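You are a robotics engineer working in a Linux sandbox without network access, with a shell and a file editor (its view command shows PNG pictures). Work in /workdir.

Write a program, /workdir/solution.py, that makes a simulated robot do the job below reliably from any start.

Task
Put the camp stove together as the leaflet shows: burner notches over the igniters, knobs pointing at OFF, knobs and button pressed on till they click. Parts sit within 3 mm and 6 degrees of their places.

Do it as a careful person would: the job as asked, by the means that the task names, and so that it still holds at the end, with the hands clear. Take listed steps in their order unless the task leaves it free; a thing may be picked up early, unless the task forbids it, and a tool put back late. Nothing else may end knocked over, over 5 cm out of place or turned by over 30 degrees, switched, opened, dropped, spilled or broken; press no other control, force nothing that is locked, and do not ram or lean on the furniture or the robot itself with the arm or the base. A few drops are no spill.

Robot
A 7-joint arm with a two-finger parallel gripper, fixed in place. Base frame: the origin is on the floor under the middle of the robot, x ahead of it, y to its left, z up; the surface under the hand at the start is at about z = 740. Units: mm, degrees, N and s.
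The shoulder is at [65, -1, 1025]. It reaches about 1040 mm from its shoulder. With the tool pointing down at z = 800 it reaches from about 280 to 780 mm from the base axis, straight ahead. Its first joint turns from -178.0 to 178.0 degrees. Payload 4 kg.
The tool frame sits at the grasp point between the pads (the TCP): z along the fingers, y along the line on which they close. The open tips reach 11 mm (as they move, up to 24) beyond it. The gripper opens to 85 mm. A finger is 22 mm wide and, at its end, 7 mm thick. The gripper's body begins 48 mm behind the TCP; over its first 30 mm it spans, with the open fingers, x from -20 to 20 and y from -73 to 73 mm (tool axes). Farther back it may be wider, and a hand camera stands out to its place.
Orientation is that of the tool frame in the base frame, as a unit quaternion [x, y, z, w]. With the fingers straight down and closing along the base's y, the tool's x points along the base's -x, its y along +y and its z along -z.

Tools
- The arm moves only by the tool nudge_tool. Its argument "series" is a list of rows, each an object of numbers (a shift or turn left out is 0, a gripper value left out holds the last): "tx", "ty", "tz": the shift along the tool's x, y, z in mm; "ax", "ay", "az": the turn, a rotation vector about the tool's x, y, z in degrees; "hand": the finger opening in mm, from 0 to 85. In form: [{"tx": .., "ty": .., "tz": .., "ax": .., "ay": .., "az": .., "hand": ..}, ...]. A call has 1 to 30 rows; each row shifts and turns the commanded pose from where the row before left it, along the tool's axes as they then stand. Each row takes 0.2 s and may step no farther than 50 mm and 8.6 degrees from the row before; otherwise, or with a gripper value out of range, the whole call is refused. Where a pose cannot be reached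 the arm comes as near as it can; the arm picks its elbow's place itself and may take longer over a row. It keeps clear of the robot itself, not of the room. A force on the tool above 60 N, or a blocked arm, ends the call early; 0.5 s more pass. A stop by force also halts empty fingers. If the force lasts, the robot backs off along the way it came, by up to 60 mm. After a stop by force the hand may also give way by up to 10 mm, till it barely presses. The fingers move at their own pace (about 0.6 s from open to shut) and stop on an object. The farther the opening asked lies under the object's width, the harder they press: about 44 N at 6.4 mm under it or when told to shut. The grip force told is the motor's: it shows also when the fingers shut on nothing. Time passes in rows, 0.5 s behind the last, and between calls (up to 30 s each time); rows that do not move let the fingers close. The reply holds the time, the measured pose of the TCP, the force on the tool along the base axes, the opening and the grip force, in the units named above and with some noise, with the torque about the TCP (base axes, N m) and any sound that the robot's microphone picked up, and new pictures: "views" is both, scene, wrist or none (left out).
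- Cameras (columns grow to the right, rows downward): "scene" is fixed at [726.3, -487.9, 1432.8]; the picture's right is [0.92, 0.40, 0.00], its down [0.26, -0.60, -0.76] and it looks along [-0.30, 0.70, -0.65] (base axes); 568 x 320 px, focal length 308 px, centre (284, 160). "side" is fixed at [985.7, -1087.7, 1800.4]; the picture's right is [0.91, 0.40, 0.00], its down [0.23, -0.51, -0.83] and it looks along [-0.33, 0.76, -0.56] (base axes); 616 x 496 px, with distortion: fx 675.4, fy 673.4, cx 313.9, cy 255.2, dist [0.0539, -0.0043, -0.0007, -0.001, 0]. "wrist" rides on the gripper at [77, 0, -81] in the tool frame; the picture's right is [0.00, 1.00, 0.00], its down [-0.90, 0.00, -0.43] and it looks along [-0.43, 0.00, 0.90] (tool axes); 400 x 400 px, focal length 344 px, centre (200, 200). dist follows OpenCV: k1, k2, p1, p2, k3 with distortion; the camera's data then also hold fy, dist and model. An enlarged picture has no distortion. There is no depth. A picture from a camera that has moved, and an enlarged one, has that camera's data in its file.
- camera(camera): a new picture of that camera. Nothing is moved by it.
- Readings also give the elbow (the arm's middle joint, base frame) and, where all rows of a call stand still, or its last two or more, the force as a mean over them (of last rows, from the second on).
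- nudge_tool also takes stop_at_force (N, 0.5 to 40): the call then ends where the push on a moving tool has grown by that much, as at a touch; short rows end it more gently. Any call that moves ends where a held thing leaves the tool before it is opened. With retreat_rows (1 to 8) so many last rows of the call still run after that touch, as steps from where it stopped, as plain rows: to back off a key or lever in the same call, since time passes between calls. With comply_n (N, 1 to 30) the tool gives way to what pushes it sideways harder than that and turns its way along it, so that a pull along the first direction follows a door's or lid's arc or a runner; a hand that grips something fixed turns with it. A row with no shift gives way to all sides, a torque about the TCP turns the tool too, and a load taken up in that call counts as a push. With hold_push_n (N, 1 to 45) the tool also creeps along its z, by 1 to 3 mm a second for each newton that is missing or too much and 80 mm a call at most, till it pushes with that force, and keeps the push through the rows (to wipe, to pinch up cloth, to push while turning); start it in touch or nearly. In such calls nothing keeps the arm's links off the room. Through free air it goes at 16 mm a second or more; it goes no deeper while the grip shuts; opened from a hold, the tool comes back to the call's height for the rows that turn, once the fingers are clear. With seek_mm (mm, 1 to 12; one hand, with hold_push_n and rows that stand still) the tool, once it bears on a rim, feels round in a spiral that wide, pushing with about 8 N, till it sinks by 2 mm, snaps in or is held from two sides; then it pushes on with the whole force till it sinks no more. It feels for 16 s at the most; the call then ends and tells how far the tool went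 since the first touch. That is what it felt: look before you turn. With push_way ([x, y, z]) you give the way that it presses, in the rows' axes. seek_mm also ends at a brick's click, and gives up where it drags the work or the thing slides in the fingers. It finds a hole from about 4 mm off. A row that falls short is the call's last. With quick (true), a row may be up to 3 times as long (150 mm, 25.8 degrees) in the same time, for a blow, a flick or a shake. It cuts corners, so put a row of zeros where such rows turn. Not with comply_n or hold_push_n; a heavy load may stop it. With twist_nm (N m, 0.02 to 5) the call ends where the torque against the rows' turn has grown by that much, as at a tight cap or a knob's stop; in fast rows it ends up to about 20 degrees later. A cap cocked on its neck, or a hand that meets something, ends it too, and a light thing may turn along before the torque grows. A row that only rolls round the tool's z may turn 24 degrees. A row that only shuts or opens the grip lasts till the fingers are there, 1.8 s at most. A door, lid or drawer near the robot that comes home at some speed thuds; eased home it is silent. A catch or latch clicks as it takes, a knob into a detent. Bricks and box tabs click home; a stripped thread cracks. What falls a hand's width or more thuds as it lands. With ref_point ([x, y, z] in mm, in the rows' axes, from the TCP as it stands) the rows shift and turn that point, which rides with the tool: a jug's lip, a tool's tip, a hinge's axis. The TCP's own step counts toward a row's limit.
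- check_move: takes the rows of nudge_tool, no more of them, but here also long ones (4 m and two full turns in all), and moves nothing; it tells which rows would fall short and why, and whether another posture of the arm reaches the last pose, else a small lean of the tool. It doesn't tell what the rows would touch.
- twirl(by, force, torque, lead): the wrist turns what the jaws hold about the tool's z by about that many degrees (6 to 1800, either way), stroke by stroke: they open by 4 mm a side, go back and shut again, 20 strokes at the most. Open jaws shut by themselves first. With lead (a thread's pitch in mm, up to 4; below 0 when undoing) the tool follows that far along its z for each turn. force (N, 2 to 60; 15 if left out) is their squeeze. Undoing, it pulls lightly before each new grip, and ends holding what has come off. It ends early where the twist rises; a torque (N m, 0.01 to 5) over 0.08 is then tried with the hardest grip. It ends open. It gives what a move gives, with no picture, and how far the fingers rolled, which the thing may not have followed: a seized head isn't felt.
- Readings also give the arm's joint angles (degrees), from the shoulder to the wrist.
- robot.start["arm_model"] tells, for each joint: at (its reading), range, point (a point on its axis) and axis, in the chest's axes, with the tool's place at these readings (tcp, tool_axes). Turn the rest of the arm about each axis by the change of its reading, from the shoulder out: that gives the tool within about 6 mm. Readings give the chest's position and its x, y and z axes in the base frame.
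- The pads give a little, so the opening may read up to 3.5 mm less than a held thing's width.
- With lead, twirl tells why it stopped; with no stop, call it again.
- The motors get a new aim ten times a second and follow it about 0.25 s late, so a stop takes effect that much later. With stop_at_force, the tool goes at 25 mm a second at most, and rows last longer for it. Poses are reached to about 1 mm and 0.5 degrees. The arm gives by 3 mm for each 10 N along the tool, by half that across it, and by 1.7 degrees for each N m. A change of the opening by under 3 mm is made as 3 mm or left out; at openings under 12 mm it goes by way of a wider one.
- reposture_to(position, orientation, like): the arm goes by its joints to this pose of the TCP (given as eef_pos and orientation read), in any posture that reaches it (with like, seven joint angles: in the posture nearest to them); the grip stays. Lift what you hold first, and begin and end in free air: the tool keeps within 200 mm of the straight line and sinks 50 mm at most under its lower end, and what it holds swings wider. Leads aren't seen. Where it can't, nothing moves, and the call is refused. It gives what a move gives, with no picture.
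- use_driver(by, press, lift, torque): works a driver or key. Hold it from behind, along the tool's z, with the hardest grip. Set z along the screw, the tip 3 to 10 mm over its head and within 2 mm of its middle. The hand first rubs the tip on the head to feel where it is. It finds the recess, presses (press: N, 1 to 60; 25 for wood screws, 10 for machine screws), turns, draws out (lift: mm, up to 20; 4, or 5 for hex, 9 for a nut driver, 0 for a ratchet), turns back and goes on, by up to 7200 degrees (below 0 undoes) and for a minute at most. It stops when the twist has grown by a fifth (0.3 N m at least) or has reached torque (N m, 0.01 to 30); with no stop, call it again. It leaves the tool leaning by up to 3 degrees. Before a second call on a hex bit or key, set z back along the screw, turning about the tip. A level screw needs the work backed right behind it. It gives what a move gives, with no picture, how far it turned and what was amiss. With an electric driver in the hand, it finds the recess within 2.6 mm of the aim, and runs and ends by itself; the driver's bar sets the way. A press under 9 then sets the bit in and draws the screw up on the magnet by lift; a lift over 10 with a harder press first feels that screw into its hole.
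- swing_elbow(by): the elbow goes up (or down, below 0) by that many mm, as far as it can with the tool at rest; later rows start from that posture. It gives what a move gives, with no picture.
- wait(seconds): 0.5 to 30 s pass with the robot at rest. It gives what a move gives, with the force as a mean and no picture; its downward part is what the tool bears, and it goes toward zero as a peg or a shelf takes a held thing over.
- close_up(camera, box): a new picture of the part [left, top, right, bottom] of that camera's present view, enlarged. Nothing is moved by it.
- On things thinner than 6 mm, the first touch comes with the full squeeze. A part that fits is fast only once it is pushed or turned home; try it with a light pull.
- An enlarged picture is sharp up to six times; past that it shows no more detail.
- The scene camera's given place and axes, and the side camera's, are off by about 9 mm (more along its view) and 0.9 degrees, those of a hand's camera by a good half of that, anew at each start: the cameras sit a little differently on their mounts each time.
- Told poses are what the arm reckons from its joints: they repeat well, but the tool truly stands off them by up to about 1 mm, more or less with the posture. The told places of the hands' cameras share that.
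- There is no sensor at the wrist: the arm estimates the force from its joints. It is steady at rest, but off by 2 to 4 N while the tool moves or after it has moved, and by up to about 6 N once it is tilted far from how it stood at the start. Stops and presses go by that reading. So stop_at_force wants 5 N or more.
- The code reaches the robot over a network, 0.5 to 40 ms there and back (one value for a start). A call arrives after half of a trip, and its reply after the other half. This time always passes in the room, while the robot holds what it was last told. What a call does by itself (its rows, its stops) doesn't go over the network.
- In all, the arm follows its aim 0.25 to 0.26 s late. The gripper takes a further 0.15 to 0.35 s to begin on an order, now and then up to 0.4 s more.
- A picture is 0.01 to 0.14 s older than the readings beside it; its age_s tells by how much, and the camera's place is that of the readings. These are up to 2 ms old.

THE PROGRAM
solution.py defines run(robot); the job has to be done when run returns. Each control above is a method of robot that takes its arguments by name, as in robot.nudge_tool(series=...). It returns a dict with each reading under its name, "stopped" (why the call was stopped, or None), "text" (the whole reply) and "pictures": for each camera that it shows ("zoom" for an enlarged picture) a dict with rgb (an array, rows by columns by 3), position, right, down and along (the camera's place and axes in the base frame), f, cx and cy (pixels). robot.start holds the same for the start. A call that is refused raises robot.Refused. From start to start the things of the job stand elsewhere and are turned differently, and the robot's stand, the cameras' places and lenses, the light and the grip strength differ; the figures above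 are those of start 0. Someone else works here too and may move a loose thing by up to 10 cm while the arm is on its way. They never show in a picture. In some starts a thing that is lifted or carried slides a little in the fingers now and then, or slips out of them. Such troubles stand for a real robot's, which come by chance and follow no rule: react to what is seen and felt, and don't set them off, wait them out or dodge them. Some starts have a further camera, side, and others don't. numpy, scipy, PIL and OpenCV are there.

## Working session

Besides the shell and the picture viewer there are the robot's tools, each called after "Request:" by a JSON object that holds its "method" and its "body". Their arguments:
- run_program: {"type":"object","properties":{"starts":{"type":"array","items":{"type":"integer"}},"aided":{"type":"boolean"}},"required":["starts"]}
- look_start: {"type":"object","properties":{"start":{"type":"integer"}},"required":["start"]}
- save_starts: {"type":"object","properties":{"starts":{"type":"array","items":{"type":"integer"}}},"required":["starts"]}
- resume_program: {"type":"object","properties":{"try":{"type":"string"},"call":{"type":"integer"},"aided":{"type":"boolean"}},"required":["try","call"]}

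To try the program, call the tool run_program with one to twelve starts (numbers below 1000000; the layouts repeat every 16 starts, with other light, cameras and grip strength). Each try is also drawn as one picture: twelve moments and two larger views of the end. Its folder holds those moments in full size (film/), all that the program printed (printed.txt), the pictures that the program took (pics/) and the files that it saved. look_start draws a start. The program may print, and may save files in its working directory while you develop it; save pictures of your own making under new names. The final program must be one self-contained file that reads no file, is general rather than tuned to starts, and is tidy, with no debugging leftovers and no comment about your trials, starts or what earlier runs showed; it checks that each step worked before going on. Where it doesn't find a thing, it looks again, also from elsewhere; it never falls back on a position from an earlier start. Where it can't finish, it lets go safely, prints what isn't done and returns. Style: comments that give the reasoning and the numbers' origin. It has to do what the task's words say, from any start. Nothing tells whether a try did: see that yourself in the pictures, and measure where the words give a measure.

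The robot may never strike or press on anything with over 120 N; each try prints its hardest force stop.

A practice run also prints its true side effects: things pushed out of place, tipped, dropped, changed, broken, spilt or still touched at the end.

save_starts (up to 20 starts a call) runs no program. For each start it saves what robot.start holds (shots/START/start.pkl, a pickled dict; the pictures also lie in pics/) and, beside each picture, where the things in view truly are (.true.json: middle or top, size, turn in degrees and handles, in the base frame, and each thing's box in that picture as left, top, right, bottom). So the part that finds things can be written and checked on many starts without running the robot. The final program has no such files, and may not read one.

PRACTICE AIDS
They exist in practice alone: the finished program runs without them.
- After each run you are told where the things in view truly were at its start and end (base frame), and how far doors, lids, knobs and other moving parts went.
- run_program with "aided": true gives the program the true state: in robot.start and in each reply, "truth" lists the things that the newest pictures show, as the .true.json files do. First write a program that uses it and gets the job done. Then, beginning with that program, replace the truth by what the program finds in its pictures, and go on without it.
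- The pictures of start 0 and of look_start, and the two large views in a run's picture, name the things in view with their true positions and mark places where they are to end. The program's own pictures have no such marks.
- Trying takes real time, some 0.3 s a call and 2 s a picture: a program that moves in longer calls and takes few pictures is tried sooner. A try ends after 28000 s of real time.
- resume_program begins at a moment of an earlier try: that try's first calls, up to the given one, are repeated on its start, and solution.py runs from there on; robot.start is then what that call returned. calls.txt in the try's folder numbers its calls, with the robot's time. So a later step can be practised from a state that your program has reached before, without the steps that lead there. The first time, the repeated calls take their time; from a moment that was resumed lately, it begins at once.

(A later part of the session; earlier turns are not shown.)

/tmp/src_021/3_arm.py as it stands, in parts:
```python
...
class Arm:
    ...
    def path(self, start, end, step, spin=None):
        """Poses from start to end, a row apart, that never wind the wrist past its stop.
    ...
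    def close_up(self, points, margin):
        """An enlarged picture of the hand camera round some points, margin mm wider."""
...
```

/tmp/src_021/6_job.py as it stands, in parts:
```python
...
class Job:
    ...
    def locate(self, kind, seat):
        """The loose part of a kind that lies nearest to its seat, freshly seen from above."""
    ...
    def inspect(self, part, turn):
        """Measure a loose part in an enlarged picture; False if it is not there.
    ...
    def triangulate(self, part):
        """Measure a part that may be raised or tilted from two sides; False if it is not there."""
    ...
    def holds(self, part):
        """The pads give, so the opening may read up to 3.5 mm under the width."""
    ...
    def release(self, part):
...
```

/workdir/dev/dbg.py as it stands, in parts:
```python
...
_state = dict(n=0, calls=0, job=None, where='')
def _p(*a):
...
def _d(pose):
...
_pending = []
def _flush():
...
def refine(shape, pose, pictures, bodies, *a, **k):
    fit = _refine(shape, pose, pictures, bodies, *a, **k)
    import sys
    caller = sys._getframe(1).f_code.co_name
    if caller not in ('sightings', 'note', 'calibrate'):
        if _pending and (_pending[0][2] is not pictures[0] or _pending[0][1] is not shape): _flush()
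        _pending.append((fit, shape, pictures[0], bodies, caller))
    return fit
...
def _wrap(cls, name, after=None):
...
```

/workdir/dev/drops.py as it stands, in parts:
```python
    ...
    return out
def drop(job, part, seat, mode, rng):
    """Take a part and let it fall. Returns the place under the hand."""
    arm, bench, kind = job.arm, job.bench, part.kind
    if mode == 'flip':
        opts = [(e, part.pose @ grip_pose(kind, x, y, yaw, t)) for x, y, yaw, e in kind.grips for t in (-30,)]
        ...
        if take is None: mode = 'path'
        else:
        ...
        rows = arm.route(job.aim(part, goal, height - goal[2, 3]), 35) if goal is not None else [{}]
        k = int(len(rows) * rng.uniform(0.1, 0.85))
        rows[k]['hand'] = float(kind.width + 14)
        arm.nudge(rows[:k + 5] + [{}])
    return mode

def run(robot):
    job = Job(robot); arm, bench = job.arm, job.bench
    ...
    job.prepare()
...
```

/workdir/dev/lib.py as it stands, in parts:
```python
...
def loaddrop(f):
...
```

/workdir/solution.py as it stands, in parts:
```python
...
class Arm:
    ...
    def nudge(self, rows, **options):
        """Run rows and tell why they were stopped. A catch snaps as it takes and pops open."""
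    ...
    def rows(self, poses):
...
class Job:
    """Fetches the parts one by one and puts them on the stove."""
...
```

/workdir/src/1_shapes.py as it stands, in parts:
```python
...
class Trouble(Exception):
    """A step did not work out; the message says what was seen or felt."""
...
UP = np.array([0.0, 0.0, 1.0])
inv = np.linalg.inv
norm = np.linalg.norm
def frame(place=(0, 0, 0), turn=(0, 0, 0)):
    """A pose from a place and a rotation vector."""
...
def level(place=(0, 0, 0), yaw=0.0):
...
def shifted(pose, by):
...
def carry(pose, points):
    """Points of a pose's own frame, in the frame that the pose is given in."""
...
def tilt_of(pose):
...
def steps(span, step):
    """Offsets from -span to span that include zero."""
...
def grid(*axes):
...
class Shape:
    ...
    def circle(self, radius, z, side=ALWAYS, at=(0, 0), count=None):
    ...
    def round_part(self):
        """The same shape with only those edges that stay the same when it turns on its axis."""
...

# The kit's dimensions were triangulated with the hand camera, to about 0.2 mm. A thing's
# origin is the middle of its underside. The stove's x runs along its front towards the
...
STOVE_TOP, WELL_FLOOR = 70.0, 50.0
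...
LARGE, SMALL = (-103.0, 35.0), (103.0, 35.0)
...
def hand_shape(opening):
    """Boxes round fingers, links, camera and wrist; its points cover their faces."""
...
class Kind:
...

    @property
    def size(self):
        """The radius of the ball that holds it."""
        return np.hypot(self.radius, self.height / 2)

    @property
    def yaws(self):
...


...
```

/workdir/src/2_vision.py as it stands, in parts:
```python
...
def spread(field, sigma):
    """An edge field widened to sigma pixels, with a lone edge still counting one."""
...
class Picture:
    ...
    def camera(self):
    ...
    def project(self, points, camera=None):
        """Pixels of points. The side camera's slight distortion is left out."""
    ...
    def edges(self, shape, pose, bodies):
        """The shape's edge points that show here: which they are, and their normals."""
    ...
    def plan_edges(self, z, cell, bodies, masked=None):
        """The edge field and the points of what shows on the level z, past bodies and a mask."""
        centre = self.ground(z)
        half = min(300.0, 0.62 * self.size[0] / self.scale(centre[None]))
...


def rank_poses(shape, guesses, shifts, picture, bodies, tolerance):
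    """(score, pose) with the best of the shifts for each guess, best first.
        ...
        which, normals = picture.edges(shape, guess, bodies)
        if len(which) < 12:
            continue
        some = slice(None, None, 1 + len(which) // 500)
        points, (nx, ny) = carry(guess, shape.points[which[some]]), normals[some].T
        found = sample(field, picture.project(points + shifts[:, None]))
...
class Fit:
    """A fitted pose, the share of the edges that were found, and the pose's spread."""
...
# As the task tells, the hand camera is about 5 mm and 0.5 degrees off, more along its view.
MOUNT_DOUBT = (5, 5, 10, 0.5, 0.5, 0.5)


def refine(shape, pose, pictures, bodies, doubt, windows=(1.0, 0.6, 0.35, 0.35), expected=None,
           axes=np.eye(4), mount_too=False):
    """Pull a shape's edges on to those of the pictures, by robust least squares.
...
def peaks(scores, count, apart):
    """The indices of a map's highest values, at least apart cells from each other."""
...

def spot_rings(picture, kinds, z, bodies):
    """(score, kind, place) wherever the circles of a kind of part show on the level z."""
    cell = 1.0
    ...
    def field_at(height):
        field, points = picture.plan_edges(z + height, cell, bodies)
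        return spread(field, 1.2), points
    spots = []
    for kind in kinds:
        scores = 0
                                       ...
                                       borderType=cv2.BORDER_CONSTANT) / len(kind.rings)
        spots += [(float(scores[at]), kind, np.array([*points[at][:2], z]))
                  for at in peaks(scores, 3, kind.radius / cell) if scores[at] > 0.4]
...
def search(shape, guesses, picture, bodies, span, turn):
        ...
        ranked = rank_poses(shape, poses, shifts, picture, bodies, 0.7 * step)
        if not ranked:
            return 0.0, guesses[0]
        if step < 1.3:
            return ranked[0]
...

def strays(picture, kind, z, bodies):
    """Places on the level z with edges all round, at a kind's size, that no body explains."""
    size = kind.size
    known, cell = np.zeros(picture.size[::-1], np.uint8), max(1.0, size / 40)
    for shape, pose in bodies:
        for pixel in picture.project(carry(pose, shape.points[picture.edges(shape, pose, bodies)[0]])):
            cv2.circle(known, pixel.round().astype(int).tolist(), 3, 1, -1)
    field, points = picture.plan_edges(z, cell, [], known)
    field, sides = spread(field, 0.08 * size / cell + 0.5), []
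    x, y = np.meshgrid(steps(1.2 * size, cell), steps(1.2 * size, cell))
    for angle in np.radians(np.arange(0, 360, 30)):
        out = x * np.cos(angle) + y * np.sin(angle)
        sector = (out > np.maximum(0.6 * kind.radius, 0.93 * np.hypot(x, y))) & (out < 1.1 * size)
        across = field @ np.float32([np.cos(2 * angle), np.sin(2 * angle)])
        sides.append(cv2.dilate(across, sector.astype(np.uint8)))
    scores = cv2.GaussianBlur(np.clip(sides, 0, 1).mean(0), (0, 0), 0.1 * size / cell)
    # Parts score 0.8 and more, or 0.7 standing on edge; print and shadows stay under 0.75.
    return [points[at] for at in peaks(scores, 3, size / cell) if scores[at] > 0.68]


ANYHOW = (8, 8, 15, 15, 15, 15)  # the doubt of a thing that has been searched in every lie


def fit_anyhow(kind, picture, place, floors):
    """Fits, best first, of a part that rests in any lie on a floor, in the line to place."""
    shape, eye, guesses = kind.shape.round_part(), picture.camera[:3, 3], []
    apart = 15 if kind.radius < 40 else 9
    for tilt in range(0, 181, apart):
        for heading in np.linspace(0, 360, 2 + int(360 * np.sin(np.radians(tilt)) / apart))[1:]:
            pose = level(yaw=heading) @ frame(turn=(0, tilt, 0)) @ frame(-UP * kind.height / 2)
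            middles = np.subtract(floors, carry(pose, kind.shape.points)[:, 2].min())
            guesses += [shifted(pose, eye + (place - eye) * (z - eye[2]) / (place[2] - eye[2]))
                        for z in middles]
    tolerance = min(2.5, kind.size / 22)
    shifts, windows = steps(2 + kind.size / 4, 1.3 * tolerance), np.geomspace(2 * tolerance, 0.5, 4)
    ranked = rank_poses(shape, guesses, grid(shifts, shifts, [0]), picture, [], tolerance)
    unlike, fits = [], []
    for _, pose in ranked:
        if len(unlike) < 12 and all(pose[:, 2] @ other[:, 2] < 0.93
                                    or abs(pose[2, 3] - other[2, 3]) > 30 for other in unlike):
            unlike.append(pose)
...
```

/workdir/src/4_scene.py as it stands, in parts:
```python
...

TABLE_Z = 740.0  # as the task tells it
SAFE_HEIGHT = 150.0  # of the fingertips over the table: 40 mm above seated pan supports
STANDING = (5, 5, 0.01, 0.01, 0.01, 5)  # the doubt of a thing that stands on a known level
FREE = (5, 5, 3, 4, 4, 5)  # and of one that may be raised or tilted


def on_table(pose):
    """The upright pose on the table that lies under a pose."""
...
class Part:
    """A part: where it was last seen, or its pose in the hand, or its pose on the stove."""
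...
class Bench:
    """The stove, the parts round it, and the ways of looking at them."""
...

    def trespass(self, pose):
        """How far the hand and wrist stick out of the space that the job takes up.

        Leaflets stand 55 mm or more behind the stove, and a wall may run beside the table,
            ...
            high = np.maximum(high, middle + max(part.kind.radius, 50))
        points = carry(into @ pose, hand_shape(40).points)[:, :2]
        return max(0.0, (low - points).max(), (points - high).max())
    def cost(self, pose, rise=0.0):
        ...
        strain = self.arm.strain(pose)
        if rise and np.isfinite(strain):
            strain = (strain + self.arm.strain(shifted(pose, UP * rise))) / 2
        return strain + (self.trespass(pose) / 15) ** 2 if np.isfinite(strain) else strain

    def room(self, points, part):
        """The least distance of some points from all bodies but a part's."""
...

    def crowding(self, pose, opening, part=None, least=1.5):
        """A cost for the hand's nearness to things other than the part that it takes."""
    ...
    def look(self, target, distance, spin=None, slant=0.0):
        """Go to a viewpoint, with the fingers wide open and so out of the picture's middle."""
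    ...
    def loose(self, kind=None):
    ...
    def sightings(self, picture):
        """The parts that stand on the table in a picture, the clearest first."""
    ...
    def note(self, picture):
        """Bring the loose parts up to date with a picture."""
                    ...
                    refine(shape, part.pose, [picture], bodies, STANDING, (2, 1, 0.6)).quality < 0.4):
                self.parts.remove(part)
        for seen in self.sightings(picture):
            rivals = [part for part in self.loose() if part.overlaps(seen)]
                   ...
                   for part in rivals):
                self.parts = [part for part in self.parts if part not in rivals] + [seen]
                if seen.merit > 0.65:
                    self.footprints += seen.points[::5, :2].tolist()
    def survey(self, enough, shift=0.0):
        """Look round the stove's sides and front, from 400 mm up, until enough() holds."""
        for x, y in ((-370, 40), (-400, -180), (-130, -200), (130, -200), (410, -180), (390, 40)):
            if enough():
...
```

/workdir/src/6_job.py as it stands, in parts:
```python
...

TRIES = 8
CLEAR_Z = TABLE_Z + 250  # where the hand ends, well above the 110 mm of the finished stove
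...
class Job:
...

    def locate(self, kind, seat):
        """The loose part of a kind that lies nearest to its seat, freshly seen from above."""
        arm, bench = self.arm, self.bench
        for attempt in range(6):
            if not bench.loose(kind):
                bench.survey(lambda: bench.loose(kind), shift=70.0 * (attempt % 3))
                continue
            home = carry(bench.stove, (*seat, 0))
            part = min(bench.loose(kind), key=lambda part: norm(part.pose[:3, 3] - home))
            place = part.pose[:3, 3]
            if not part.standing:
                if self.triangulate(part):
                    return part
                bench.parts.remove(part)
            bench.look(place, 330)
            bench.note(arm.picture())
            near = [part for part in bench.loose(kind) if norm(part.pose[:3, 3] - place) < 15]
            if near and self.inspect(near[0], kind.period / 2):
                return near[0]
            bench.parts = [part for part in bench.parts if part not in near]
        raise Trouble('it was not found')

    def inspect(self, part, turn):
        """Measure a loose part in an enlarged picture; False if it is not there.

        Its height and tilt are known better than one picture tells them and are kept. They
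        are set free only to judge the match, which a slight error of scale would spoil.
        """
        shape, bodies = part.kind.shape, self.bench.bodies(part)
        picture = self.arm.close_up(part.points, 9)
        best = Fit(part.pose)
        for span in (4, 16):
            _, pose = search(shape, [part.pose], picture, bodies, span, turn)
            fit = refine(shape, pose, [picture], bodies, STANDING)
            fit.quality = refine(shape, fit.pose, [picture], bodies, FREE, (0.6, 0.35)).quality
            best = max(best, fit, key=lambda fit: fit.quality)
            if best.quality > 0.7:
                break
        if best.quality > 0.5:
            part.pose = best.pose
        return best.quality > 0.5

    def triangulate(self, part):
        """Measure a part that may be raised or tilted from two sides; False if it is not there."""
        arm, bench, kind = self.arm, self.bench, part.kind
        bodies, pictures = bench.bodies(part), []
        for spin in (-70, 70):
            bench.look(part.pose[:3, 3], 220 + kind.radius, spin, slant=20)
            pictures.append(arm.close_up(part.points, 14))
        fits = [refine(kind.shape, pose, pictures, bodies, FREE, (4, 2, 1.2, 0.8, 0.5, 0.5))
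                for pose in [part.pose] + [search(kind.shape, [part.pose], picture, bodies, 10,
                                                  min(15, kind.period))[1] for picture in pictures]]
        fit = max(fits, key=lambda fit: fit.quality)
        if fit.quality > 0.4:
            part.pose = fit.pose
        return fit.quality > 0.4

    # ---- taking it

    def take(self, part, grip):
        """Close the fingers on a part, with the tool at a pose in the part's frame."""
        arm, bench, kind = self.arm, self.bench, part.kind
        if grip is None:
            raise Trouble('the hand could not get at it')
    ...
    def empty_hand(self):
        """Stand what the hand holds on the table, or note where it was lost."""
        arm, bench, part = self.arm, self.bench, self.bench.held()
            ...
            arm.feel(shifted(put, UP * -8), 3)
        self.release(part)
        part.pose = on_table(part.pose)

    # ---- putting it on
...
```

```bash
cd /workdir; python3 - <<'E'
p='/workdir/src/2_vision.py'; s=open(p).read()
a=s.index("def strays(")
s=s[:a]+'''def strays(picture, kind, z, bodies):
    """Places on the level z with edges all round, at a kind's size, that no body explains."""
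    known, cell = np.zeros(picture.size[::-1], np.uint8), max(1.0, kind.size / 40)
    for shape, pose in bodies:
        which, _ = picture.edges(shape, pose, bodies)
        for pixel in picture.project(carry(pose, shape.points[which])):
            cv2.circle(known, pixel.round().astype(int).tolist(), 3, 1, -1)
    field, points = picture.plan_edges(z, cell, [], known)
    field, sides = spread(field, 0.08 * kind.size / cell + 0.5), []
    x, y = np.meshgrid(steps(1.1 * kind.size, cell), steps(1.1 * kind.size, cell))
    for angle in np.radians(np.arange(0, 360, 30)):
        out, radius = x * np.cos(angle) + y * np.sin(angle), np.hypot(x, y)
        sector = (out > np.maximum(0.6 * kind.radius, 0.93 * radius)) & (radius < 1.1 * kind.size)
        across = field @ np.float32([np.cos(2 * angle), np.sin(2 * angle)])
        sides.append(cv2.dilate(across, sector.astype(np.uint8)))
    scores = cv2.GaussianBlur(np.clip(sides, 0, 1).mean(0), (0, 0), 0.1 * kind.size / cell)
    # A closed outline scores about 1, a disc on edge 0.7, and a corner or a shadow less.
    return [points[at] for at in peaks(scores, 3, kind.size / cell) if scores[at] > 0.68]


def fit_anyhow(kind, picture, place):
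    """Fits, best first, of a part that lies anyhow on table or stove, in the line to place."""
    shape, eye, guesses = kind.shape.round_part(), picture.camera[:3, 3], []
    apart = 15 if kind.radius < 40 else 9
    for tilt in range(0, 181, apart):
        for heading in np.linspace(0, 360, 2 + int(360 * np.sin(np.radians(tilt)) / apart))[1:]:
            pose = level(yaw=heading) @ frame(turn=(0, tilt, 0)) @ frame(-UP * kind.height / 2)
            middle = TABLE_Z - carry(pose, kind.shape.points)[:, 2].min()
            guesses += [shifted(pose, eye + (place - eye) * (z - eye[2]) / (place[2] - eye[2]))
                        for z in (middle, middle + STOVE_TOP)]
    tolerance = min(2.5, kind.size / 22)
    shifts, windows = steps(2 + kind.size / 4, 1.3 * tolerance), np.geomspace(2 * tolerance, 0.5, 4)
    unlike, fits = [], []
    # The tilt is found with the round edges first, and then the turn about the axis.
    for _, pose in rank_poses(shape, guesses, grid(shifts, shifts, [0]), picture, [], tolerance):
        if len(unlike) < 12 and all(pose[:, 2] @ other[:, 2] < 0.93
                                    or abs(pose[2, 3] - other[2, 3]) > 30 for other in unlike):
            unlike.append(pose)
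            pose = refine(shape, pose, [picture], [], ANYHOW, windows).pose
            turned = [pose @ level(yaw=yaw) for yaw in kind.yaws]
            _, pose = rank_poses(kind.shape, turned, np.zeros((1, 3)), picture, [], 1.2)[0]
            fits.append(refine(kind.shape, pose, [picture], [], ANYHOW, windows))
    return sorted(fits, key=lambda fit: -fit.quality)


def fit_in_views(shape, pose, first, second, bodies):
    """A pose that one picture gave, with its depth taken from a second one."""
    ray = pose[:3, 3] - first.camera[:3, 3]
    _, pose = rank_poses(shape, [pose], np.outer(steps(30, 1.5), ray / norm(ray)), second, [], 1.2)[0]
    fit = refine(shape, pose, [first, second], bodies, ANYHOW, (2.5, 1.5, 1.2, 0.8, 0.8))
    # The told poses of the hand are up to 1 mm off, which each picture is allowed for.
    singly = [refine(shape, fit.pose, [picture], bodies, [1.0] * 6, (1, 0.6, 0.4))
              for picture in (first, second)]
    return Fit(fit.pose, np.mean([single.quality for single in singly]))
'''
s=s.replace('''        if len(which) < 12:
            continue
        some = slice''','''        if len(which) < 12:
            ranked.append((0.0, guess))
            continue
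        some = slice''')
s=s.replace('''        if not ranked:
            return 0.0, guesses[0]
''','')
s=s.replace('''MOUNT_DOUBT = (5, 5, 10, 0.5, 0.5, 0.5)
''','''MOUNT_DOUBT = (5, 5, 10, 0.5, 0.5, 0.5)
STANDING = (5, 5, 0.01, 0.01, 0.01, 5)  # the doubt of a thing that stands on a known level,
FREE = (5, 5, 3, 4, 4, 5)  # of one that may be a little raised or tilted,
ANYHOW = (8, 8, 15, 15, 15, 15)  # and of one that has fallen
''')
open(p,'w').write(s)

p='/workdir/src/1_shapes.py'; s=open(p).read()
s=s.replace('''# The kit's dimensions''','''TABLE_Z = 740.0  # as the task tells it

# The kit's dimensions''')
open(p,'w').write(s)

p='/workdir/src/4_scene.py'; s=open(p).read()
s=s.replace('''TABLE_Z = 740.0  # as the task tells it
''','').replace('''STANDING = (5, 5, 0.01, 0.01, 0.01, 5)  # the doubt of a thing that stands on a known level
FREE = (5, 5, 3, 4, 4, 5)  # and of one that may be raised or tilted
''','''# Places round the stove's sides and front whose views from 400 mm up overlap by half.
LOOKOUTS = [(-370, 40), (-400, -180), (-130, -200), (130, -200), (410, -180), (390, 40)]
''')
s=s.replace('''    @property
    def standing(self):''','''    @property
    def middle(self):
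        return carry(self.pose, UP * self.kind.height / 2)

    @property
    def standing(self):''')
s=s.replace('''    def trespass(self, pose):
        """How far the hand and wrist stick out of the space that the job takes up.
''','''    def forget(self, *parts):
        self.parts = [part for part in self.parts if part not in parts]

    def trespass(self, points):
        """How far some points stick out of the space that the job takes up.
''')
s=s.replace("points = carry(into @ pose, hand_shape(40).points)[:, :2]","points = carry(into, points)[:, :2]")
s=s.replace('''        if rise and np.isfinite(strain):
            strain = (strain + self.arm.strain(shifted(pose, UP * rise))) / 2
        return strain + (self.trespass(pose) / 15) ** 2 if np.isfinite(strain) else strain
''','''        if not np.isfinite(strain):
            return strain
        if rise:
            strain = (strain + self.arm.strain(shifted(pose, UP * rise))) / 2
        return strain + (self.trespass(carry(pose, hand_shape(40).points)) / 15) ** 2
''')
s=s.replace('''    def crowding(self''','''    def bears(self, part, pose):
        """Whether a part would rest on something in a pose, neither sunk in nor afloat."""
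        points = carry(pose, part.kind.shape.points)
        return -4 < min(self.room(points, part), points[:, 2].min() - TABLE_Z) < 6

    def crowding(self''')
s=s.replace("                self.parts.remove(part)\n","                self.forget(part)\n")
s=s.replace('''                self.parts = [part for part in self.parts if part not in rivals] + [seen]
''','''                self.forget(*rivals)
                self.parts.append(seen)
''')
s=s.replace('''        """Look round the stove's sides and front, from 400 mm up, until enough() holds."""
        for x, y in ((-370, 40), (-400, -180), (-130, -200), (130, -200), (410, -180), (390, 40)):''','''        """Look round the stove, shift mm farther out than usual, until enough() holds."""
        for x, y in LOOKOUTS:''')
open(p,'w').write(s)

p='/workdir/src/6_job.py'; s=open(p).read()
a=s.index("    def locate("); b=s.index("    def inspect(")
s=s[:a]+'''    def locate(self, kind, seat):
        """A loose part of a kind, freshly seen: one that has fallen, else the nearest."""
        arm, bench = self.arm, self.bench
        home = carry(bench.stove, (*seat, STOVE_TOP))
        for _ in range(4):
            for shift in (0, 70):
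                bench.survey(lambda: bench.loose(kind), shift)
            part = min(bench.loose(kind), default=None,
                       key=lambda part: (part.standing, norm(part.middle - home)))
            if part is None or not part.standing:
                bench.forget(part)
                part = self.recover(kind, home if part is None else part.middle)
                if not part.standing:
                    return part
            place = part.middle
            bench.look(place, 320)
            bench.note(arm.picture())
            near = [part for part in bench.loose(kind) if norm(part.middle - place) < 15]
            if near and self.inspect(near[0], kind.period / 2):
                return near[0]
            bench.forget(*near)
        raise Trouble('it was not found')

    def recover(self, kind, last):
        """Find a part that may lie anyhow on table or stove, from its last place outwards."""
        arm, bench = self.arm, self.bench
        lookouts = carry(bench.front, [(x, y, 0) for x, y in LOOKOUTS + [LARGE, SMALL]])
        for lookout in [last] + sorted(lookouts, key=lambda place: norm(place - last)):
            bench.look((*lookout[:2], TABLE_Z), 400)
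            places = strays(arm.picture(), kind, TABLE_Z + STOVE_TOP / 2, bench.bodies())
            # Near its seat, its outline can be taken for that of what lies under it.
            places += [last] * (lookout is last)
            fits = [fit_anyhow(kind, arm.close_up(place[None], kind.size + 16), place)[0]
                    for place in places
                    if bench.trespass([place]) < 40 and norm((place - arm.shoulder)[:2]) > 200]
            for fit in sorted(fits, key=lambda fit: -fit.quality):
                part = Part(bench, kind, fit.pose, 1.0)
                if fit.quality > 0.35 and self.triangulate(part):
                    bench.parts.append(part)
                    return part
        raise Trouble('it was not found on the table or the stove')

'''+s[b:]
s=s.replace('''        picture = self.arm.close_up(part.points, 9)
        best = Fit(part.pose)
''','''        picture = self.arm.close_up(part.points, 9)
        best, axes = Fit(part.pose), inv(part.pose) @ level(part.middle)
''')
s=s.replace("fit = refine(shape, pose, [picture], bodies, STANDING)\n            fit.quality","fit = refine(shape, pose, [picture], bodies, STANDING, axes=axes)\n            fit.quality")
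a=s.index("    def triangulate("); b=s.index("    # ---- taking it")
s=s[:a]+'''    def triangulate(self, part):
        """Measure a part in whatever lie from two sides; False if it is not there.

        From straight above, neither a slight tilt nor which side is up would show well.
        """
        arm, bench, kind = self.arm, self.bench, part.kind
        bodies, pictures = bench.bodies(part), []
        for spin in (-70, 70):
            bench.look(part.middle, 230 + kind.radius, spin, slant=25)
            pictures.append(arm.close_up(part.middle[None], kind.size + 16))
        fits = [fit_in_views(kind.shape, fit.pose, first, second, bodies)
                for first, second in itertools.permutations(pictures)
                for fit in [Fit(part.pose)] + fit_anyhow(kind, first, part.middle)[:4]]
        fits = [fit for fit in fits if fit.quality > 0.55 and bench.bears(part, fit.pose)]
        if fits:
            part.pose = max(fits, key=lambda fit: fit.quality).pose
            if tilt_of(part.pose) < 6 and part.pose[2, 3] < TABLE_Z + 4:
                part.pose = on_table(part.pose)
        return bool(fits)

'''+s[b:]
s=s.replace('''        self.release(part)
        part.pose = on_table(part.pose)
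''','''        self.release(part)
''')
s=s.replace('''"""Stand what the hand holds on the table, or note where it was lost."""''','''"""Stand what the hand holds on the table. A lost part stays noted where it fell from."""''')
s=s.replace("TRIES = 8","TRIES = 12  # for each part; standing a toppled one up can take three of them")
open(p,'w').write(s)
E
grep -n "trespass\|rank_poses(" src/*.py
```

```text
src/2_vision.py:128:def rank_poses(shape, guesses, shifts, picture, bodies, tolerance):
src/2_vision.py:298:        ranked = rank_poses(shape, poses, shifts, picture, bodies, 0.7 * step)
src/2_vision.py:338:    for _, pose in rank_poses(shape, guesses, grid(shifts, shifts, [0]), picture, [], tolerance):
src/2_vision.py:344:            _, pose = rank_poses(kind.shape, turned, np.zeros((1, 3)), picture, [], 1.2)[0]
src/2_vision.py:352:    _, pose = rank_poses(shape, [pose], np.outer(steps(30, 1.5), ray / norm(ray)), second, [], 1.2)[0]
src/4_scene.py:70:    def trespass(self, points):
src/4_scene.py:94:        return strain + (self.trespass(carry(pose, hand_shape(40).points)) / 15) ** 2
src/4_scene.py:291:            agreement, pose = rank_poses(kind.shape, guesses, grid(steps(2, 1), steps(2, 1), [0]),
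src/6_job.py:84:                    if bench.trespass([place]) < 40 and norm((place - arm.shoulder)[:2]) > 200]
src/6_job.py:185:            ranked = rank_poses(shape, guesses, shifts, picture, [], step)
```

```bash
cd /workdir; python3 - <<'E'
p='/workdir/src/4_scene.py'; s=open(p).read()
s=s.replace('''        """Whether a part would rest on something in a pose, neither sunk in nor afloat."""
        points = carry(pose, part.kind.shape.points)
''','''        """Whether a part can rest in a pose: not sunk in, not afloat, not in its twin's place."""
        if any(shape is part.kind.shape and norm(at[:3, 3] - pose[:3, 3]) < 10
               for shape, at in self.bodies(part)):
            return False
        points = carry(pose, part.kind.shape.points)
''')
open(p,'w').write(s)
s=open('/workdir/dev/drops.py').read()
d=s[s.index('def drop('):s.index('def run(robot)')]
d=d.replace("arm.nudge(rows[:k + 5] + [{}])","arm.nudge(rows[:min(25, k + 2)] + [{}] * 4)").replace("k = int(len(rows) * rng.uniform(0.1, 0.85))","k = min(22, int(len(rows) * rng.uniform(0.05, 0.8)))")
open('/workdir/dev/inject.py','w').write(d+'''
FLIP=0.5
_install = Job.install
_dropped = set()
def _install2(job, step):
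    if not _dropped:
        _state['rng'] = np.random.default_rng(int(job.arm.robot.start['pictures']['scene']['rgb'].sum()) % 100000)
    rng = _state['rng']
    if step not in _dropped:
        _dropped.add(step)
        kind, seat = step
        part = job.locate(kind, seat)
        mode = drop(job, part, seat, 'flip' if rng.random() < FLIP and kind.radius < 40 else 'path', rng)
        raise Trouble('INJECTED ' + mode)
    return _install(job, step)
Job.install = _install2
''')
p='/workdir/dev/dbg.py'; s=open(p).read()
s=s.replace("if caller not in ('sightings', 'note', 'calibrate'):","if caller not in ('sightings', 'note', 'calibrate', 'fit_anyhow', 'fit_in_views'):")
s+='''
_wrap(Job, 'recover', lambda j, a, r, b: f'{r.kind.name} {_d(r.pose)} tilt {tilt_of(r.pose):.0f} from {a[1]}')
_wrap(Job, 'empty_hand')
_fiv = fit_in_views
def fit_in_views(shape, pose, first, second, bodies):
    fit = _fiv(shape, pose, first, second, bodies)
    if _pending and _pending[0][4] != 'views': _flush()
    _pending.append((fit, shape, first, bodies, 'views'))
    return fit
_strays = strays
def strays(*a):
    r = _strays(*a); _p('      strays', np.round(r)); return r
'''
open(p,'w').write(s)
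E
sh dev/mk.sh dev/inject.py; python3 -c "
import ast;ast.parse(open('/workdir/solution.py').read())"; grep -n "_refine\|_getframe" dev/dbg.py
```

```text
12:_refine = refine
34:    fit = _refine(shape, pose, pictures, bodies, *a, **k)
36:    caller = sys._getframe(1).f_code.co_name
59:        if _state.get('moves') or norm(m[:3,3]) > 4: _p(f'        move {sys._getframe(1).f_code.co_name} {far:.0f} miss {_d(m)}')
```

Request:
{"method": "run_program", "body": {"starts": [0,5,10,14]}}

```text
start 0: the program crashed; ended at 32 s after 17 calls; force stops 0; side effects: none; picture: runs/022_start0/film.png
truly, at the start (base frame, mm): camp stove middle [468.0, 401.0, 782.0], turned -43.0 degrees; large drip bowl middle [-22.0, 587.0, 753.0], turned -127.0 degrees; large burner head middle [122.0, 431.0, 750.0], turned 39.0 degrees; large flame cap middle [181.0, 358.0, 746.0], turned -8.0 degrees; pan support middle [276.0, 686.0, 761.0], turned 38.0 degrees; small drip bowl middle [629.0, -50.0, 753.0], turned -90.0 degrees; small burner head middle [343.0, 195.0, 750.0], turned -105.0 degrees; small flame cap middle [461.0, 94.0, 746.0], turned -56.0 degrees; pan support middle [746.0, 202.0, 761.0], turned -33.0 degrees; stove knob middle [193.0, 547.0, 754.0], turned -177.0 degrees; stove knob middle [596.0, 88.0, 754.0], turned -132.0 degrees; igniter button middle [831.0, 45.0, 749.0], turned 158.0 degrees
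truly, at the end (base frame, mm): camp stove middle [468.0, 401.0, 782.0], turned -43.0 degrees; large drip bowl middle [-22.0, 587.0, 753.0], turned -127.0 degrees; large burner head middle [122.0, 431.0, 750.0], turned 39.0 degrees; large flame cap middle [181.0, 358.0, 746.0], turned -8.0 degrees; pan support middle [276.0, 686.0, 761.0], turned 38.0 degrees; small drip bowl middle [629.0, -50.0, 753.0], turned -90.0 degrees; small burner head middle [343.0, 195.0, 750.0], turned -105.0 degrees; small flame cap middle [461.0, 94.0, 746.0], turned -56.0 degrees; pan support middle [746.0, 202.0, 761.0], turned -33.0 degrees; stove knob middle [193.0, 547.0, 754.0], turned -177.0 degrees; stove knob middle [596.0, 88.0, 754.0], turned -132.0 degrees; igniter button middle [831.0, 45.0, 749.0], turned 158.0 degrees; stove leaflet middle [495.0, 821.0, 873.0], turned -35.0 degrees
Traceback (most recent call last):
  File "solution.py", line 1886, in run
    _run(robot)
    ~~~~^^^^^^^
  File "solution.py", line 1786, in run
    stage()
    ~~~~~^^
  File "solution.py", line 1770, in assemble
    self.prepare()
    ~~~~~~~~~~~~^^
  File "solution.py", line 1860, in g
    r = f(self, *a, **k)
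  File "solution.py", line 1482, in prepare
    bench.survey(lambda: False)
    ~~~~~~~~~~~~^^^^^^^^^^^^^^^
  File "solution.py", line 1304, in survey
    self.note(self.arm.picture())
    ~~~~~~~~~^^^^^^^^^^^^^^^^^^^^
  File "solution.py", line 1289, in note
    for seen in self.sightings(picture):
                ~~~~~~~~~~~~~~^^^^^^^^^
  File "solution.py", line 1267, in sightings
    for score, kind, place in spot_rings(picture, KINDS, TABLE_Z, bodies):
                              ~~~~~~~~~~^^^^^^^^^^^^^^^^^^^^^^^^^^^^^^^^^
  File "solution.py", line 719, in spot_rings
    scores += cv2.filter2D(field[..., channel], -1, ring * wave / ring.sum(),
ValueError: operands could not be broadcast together with shapes (541,541) (551,551) (541,541)

start 5: the program crashed; ended at 30 s after 15 calls; force stops 0; side effects: none; picture: runs/022_start5/film.png
truly, at the start (base frame, mm): camp stove middle [542.0, -53.0, 782.0], turned -89.0 degrees; large drip bowl middle [412.0, 435.0, 753.0], turned 3.0 degrees; large burner head middle [368.0, 231.0, 750.0], turned -106.0 degrees; large flame cap middle [343.0, 64.0, 746.0], turned 100.0 degrees; pan support middle [628.0, 293.0, 761.0], turned -109.0 degrees; small drip bowl middle [355.0, -496.0, 753.0], turned -115.0 degrees; small burner head middle [340.0, -151.0, 750.0], turned -30.0 degrees; small flame cap middle [334.0, -65.0, 746.0], turned 19.0 degrees; pan support middle [616.0, -430.0, 761.0], turned -83.0 degrees; stove knob middle [474.0, 223.0, 754.0], turned -51.0 degrees; stove knob middle [452.0, -345.0, 754.0], turned -127.0 degrees; igniter button middle [489.0, -490.0, 749.0], turned -177.0 degrees
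truly, at the end (base frame, mm): camp stove middle [542.0, -53.0, 782.0], turned -89.0 degrees; large drip bowl middle [412.0, 435.0, 753.0], turned 3.0 degrees; large burner head middle [368.0, 231.0, 750.0], turned -106.0 degrees; large flame cap middle [343.0, 64.0, 746.0], turned 100.0 degrees; pan support middle [628.0, 293.0, 761.0], turned -109.0 degrees; small drip bowl middle [355.0, -496.0, 753.0], turned -115.0 degrees; small burner head middle [340.0, -151.0, 750.0], turned -30.0 degrees; small flame cap middle [334.0, -65.0, 746.0], turned 19.0 degrees; pan support middle [616.0, -430.0, 761.0], turned -83.0 degrees; stove knob middle [474.0, 223.0, 754.0], turned -51.0 degrees; stove knob middle [452.0, -345.0, 754.0], turned -127.0 degrees; igniter button middle [489.0, -490.0, 749.0], turned -177.0 degrees; stove leaflet middle [880.0, 158.0, 873.0], turned -82.0 degrees
Traceback (most recent call last):
  File "solution.py", line 1886, in run
    _run(robot)
    ~~~~^^^^^^^
  File "solution.py", line 1786, in run
    stage()
    ~~~~~^^
  File "solution.py", line 1770, in assemble
    self.prepare()
    ~~~~~~~~~~~~^^
  File "solution.py", line 1860, in g
    r = f(self, *a, **k)
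  File "solution.py", line 1482, in prepare
    bench.survey(lambda: False)
    ~~~~~~~~~~~~^^^^^^^^^^^^^^^
  File "solution.py", line 1304, in survey
    self.note(self.arm.picture())
    ~~~~~~~~~^^^^^^^^^^^^^^^^^^^^
  File "solution.py", line 1289, in note
    for seen in self.sightings(picture):
                ~~~~~~~~~~~~~~^^^^^^^^^
  File "solution.py", line 1267, in sightings
    for score, kind, place in spot_rings(picture, KINDS, TABLE_Z, bodies):
                              ~~~~~~~~~~^^^^^^^^^^^^^^^^^^^^^^^^^^^^^^^^^
  File "solution.py", line 719, in spot_rings
    scores += cv2.filter2D(field[..., channel], -1, ring * wave / ring.sum(),
ValueError: operands could not be broadcast together with shapes (539,539) (549,549) (539,539)

start 10: the program crashed; ended at 27 s after 15 calls; force stops 0; side effects: none; picture: runs/022_start10/film.png
truly, at the start (base frame, mm): camp stove middle [547.0, 345.0, 782.0], turned -43.0 degrees; large drip bowl middle [40.0, 511.0, 753.0], turned 5.0 degrees; large burner head middle [138.0, 344.0, 750.0], turned 93.0 degrees; large flame cap middle [214.0, 440.0, 746.0], turned -15.0 degrees; pan support middle [293.0, 676.0, 761.0], turned -57.0 degrees; small drip bowl middle [675.0, -106.0, 753.0], turned -32.0 degrees; small burner head middle [549.0, 7.0, 750.0], turned -115.0 degrees; small flame cap middle [460.0, 141.0, 746.0], turned 35.0 degrees; pan support middle [826.0, 125.0, 761.0], turned -40.0 degrees; stove knob middle [204.0, 554.0, 754.0], turned -16.0 degrees; stove knob middle [711.0, 41.0, 754.0], turned -104.0 degrees; igniter button middle [851.0, -80.0, 749.0], turned 83.0 degrees
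truly, at the end (base frame, mm): camp stove middle [547.0, 345.0, 782.0], turned -43.0 degrees; large drip bowl middle [40.0, 511.0, 753.0], turned 5.0 degrees; large burner head middle [138.0, 344.0, 750.0], turned 93.0 degrees; large flame cap middle [214.0, 440.0, 746.0], turned -15.0 degrees; pan support middle [293.0, 676.0, 761.0], turned -57.0 degrees; small drip bowl middle [675.0, -106.0, 753.0], turned -32.0 degrees; small burner head middle [549.0, 7.0, 750.0], turned -115.0 degrees; small flame cap middle [460.0, 141.0, 746.0], turned 35.0 degrees; pan support middle [826.0, 125.0, 761.0], turned -40.0 degrees; stove knob middle [204.0, 554.0, 754.0], turned -16.0 degrees; stove knob middle [711.0, 41.0, 754.0], turned -104.0 degrees; igniter button middle [851.0, -80.0, 749.0], turned 83.0 degrees; stove leaflet middle [538.0, 764.0, 873.0], turned -40.0 degrees
Traceback (most recent call last):
  File "solution.py", line 1886, in run
    _run(robot)
    ~~~~^^^^^^^
  File "solution.py", line 1786, in run
    stage()
    ~~~~~^^
  File "solution.py", line 1770, in assemble
    self.prepare()
    ~~~~~~~~~~~~^^
  File "solution.py", line 1860, in g
    r = f(self, *a, **k)
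  File "solution.py", line 1482, in prepare
    bench.survey(lambda: False)
    ~~~~~~~~~~~~^^^^^^^^^^^^^^^
  File "solution.py", line 1304, in survey
    self.note(self.arm.picture())
    ~~~~~~~~~^^^^^^^^^^^^^^^^^^^^
  File "solution.py", line 1289, in note
    for seen in self.sightings(picture):
                ~~~~~~~~~~~~~~^^^^^^^^^
  File "solution.py", line 1267, in sightings
    for score, kind, place in spot_rings(picture, KINDS, TABLE_Z, bodies):
                              ~~~~~~~~~~^^^^^^^^^^^^^^^^^^^^^^^^^^^^^^^^^
  File "solution.py", line 719, in spot_rings
    scores += cv2.filter2D(field[..., channel], -1, ring * wave / ring.sum(),
ValueError: operands could not be broadcast together with shapes (539,539) (549,549) (539,539)

start 14: the program crashed; ended at 27 s after 15 calls; force stops 0; side effects: none; picture: runs/022_start14/film.png
truly, at the start (base frame, mm): camp stove middle [422.0, 410.0, 782.0], turned -39.0 degrees; large drip bowl middle [-45.0, 635.0, 753.0], turned -97.0 degrees; large burner head middle [106.0, 510.0, 750.0], turned -75.0 degrees; large flame cap middle [149.0, 361.0, 746.0], turned -93.0 degrees; pan support middle [216.0, 743.0, 761.0], turned -65.0 degrees; small drip bowl middle [555.0, -36.0, 753.0], turned 130.0 degrees; small burner head middle [379.0, 163.0, 750.0], turned -54.0 degrees; small flame cap middle [280.0, 244.0, 746.0], turned -75.0 degrees; pan support middle [750.0, 213.0, 761.0], turned 23.0 degrees; stove knob middle [167.0, 568.0, 754.0], turned 31.0 degrees; stove knob middle [608.0, 112.0, 754.0], turned -105.0 degrees; igniter button middle [717.0, -55.0, 749.0], turned -1.0 degrees
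truly, at the end (base frame, mm): camp stove middle [422.0, 410.0, 782.0], turned -39.0 degrees; large drip bowl middle [-45.0, 635.0, 753.0], turned -97.0 degrees; large burner head middle [106.0, 510.0, 750.0], turned -75.0 degrees; large flame cap middle [149.0, 361.0, 746.0], turned -93.0 degrees; pan support middle [216.0, 743.0, 761.0], turned -65.0 degrees; small drip bowl middle [555.0, -36.0, 753.0], turned 130.0 degrees; small burner head middle [379.0, 163.0, 750.0], turned -54.0 degrees; small flame cap middle [280.0, 244.0, 746.0], turned -75.0 degrees; pan support middle [750.0, 213.0, 761.0], turned 23.0 degrees; stove knob middle [167.0, 568.0, 754.0], turned 31.0 degrees; stove knob middle [608.0, 112.0, 754.0], turned -105.0 degrees; igniter button middle [717.0, -55.0, 749.0], turned -1.0 degrees; stove leaflet middle [495.0, 806.0, 873.0], turned -42.0 degrees
Traceback (most recent call last):
  File "solution.py", line 1886, in run
    _run(robot)
    ~~~~^^^^^^^
  File "solution.py", line 1786, in run
    stage()
    ~~~~~^^
  File "solution.py", line 1770, in assemble
    self.prepare()
    ~~~~~~~~~~~~^^
  File "solution.py", line 1860, in g
    r = f(self, *a, **k)
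  File "solution.py", line 1482, in prepare
    bench.survey(lambda: False)
    ~~~~~~~~~~~~^^^^^^^^^^^^^^^
  File "solution.py", line 1304, in survey
    self.note(self.arm.picture())
    ~~~~~~~~~^^^^^^^^^^^^^^^^^^^^
  File "solution.py", line 1289, in note
    for seen in self.sightings(picture):
                ~~~~~~~~~~~~~~^^^^^^^^^
  File "solution.py", line 1267, in sightings
    for score, kind, place in spot_rings(picture, KINDS, TABLE_Z, bodies):
                              ~~~~~~~~~~^^^^^^^^^^^^^^^^^^^^^^^^^^^^^^^^^
  File "solution.py", line 719, in spot_rings
    scores += cv2.filter2D(field[..., channel], -1, ring * wave / ring.sum(),
ValueError: operands could not be broadcast together with shapes (543,543) (553,553) (543,543)
```

```bash
cd /workdir; sed -i 's/        centre = self.ground(z)$/        centre = self.ground(TABLE_Z)/' src/2_vision.py; sed -i 's/def spot_rings(picture, kinds, z, bodies):/def spot_rings(picture, bodies):/; s/    for kind in kinds:/    for kind in KINDS:/; s/picture.plan_edges(z + height, cell, bodies)/picture.plan_edges(TABLE_Z + height, cell, bodies)/; s/np.array(\[\*points\[at\]\[:2\], z\]))/np.array([*points[at][:2], TABLE_Z]))/; s/wherever the circles of a kind of part show on the level z/wherever the circles of a part that stands on the table show/' src/2_vision.py; sed -i 's/spot_rings(picture, KINDS, TABLE_Z, bodies)/spot_rings(picture, bodies)/' src/4_scene.py
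cat > dev/q10.py <<'E'
import sys; sys.path.insert(0,'/workdir/dev')
from lib import *
for f in sorted(glob.glob('runs/021_*/drop_*.pkl'))[::6]:
    d=loaddrop(f); b=Bench(None); b.stove=d['bodies'][0][1]
    S=strays(d['wide'],d['kind'],775,d['bodies'])
    print(d['name'],[(p.kind.name,round(float(p.merit),2)) for p in b.sightings(d['wide'])],np.round(S-d['centre']).tolist())
E
python3 dev/q10.py; sh dev/mk.sh dev/inject.py
```

```text
s0/00 [('large flame cap', 0.79), ('large drip bowl', 0.76), ('knob', 0.68)] [[8.0, 6.0, 25.0], [130.0, 63.0, 25.0], [15.0, -160.0, 25.0]]
s0/06 [('igniter button', 0.71), ('pan support', 0.69), ('large drip bowl', 0.66)] [[-2.0, 1.0, 26.0], [-12.0, 10.0, 26.0]]
s10/02 [('small flame cap', 0.79), ('small flame cap', 0.75)] [[-2.0, 4.0, 30.0], [39.0, -33.0, 30.0]]
s10/08 [] [[1.0, -3.0, -47.0]]
s14/04 [('small flame cap', 0.75), ('knob', 0.66)] [[-13.0, 1.0, 22.0], [32.0, 8.0, 22.0]]
s5/02 [('knob', 0.64), ('small flame cap', 0.62)] [[-20.0, 1.0, -41.0], [142.0, -147.0, -41.0]]
s5/08 [('small burner head', 0.64)] [[-3.0, 11.0, -19.0]]
```

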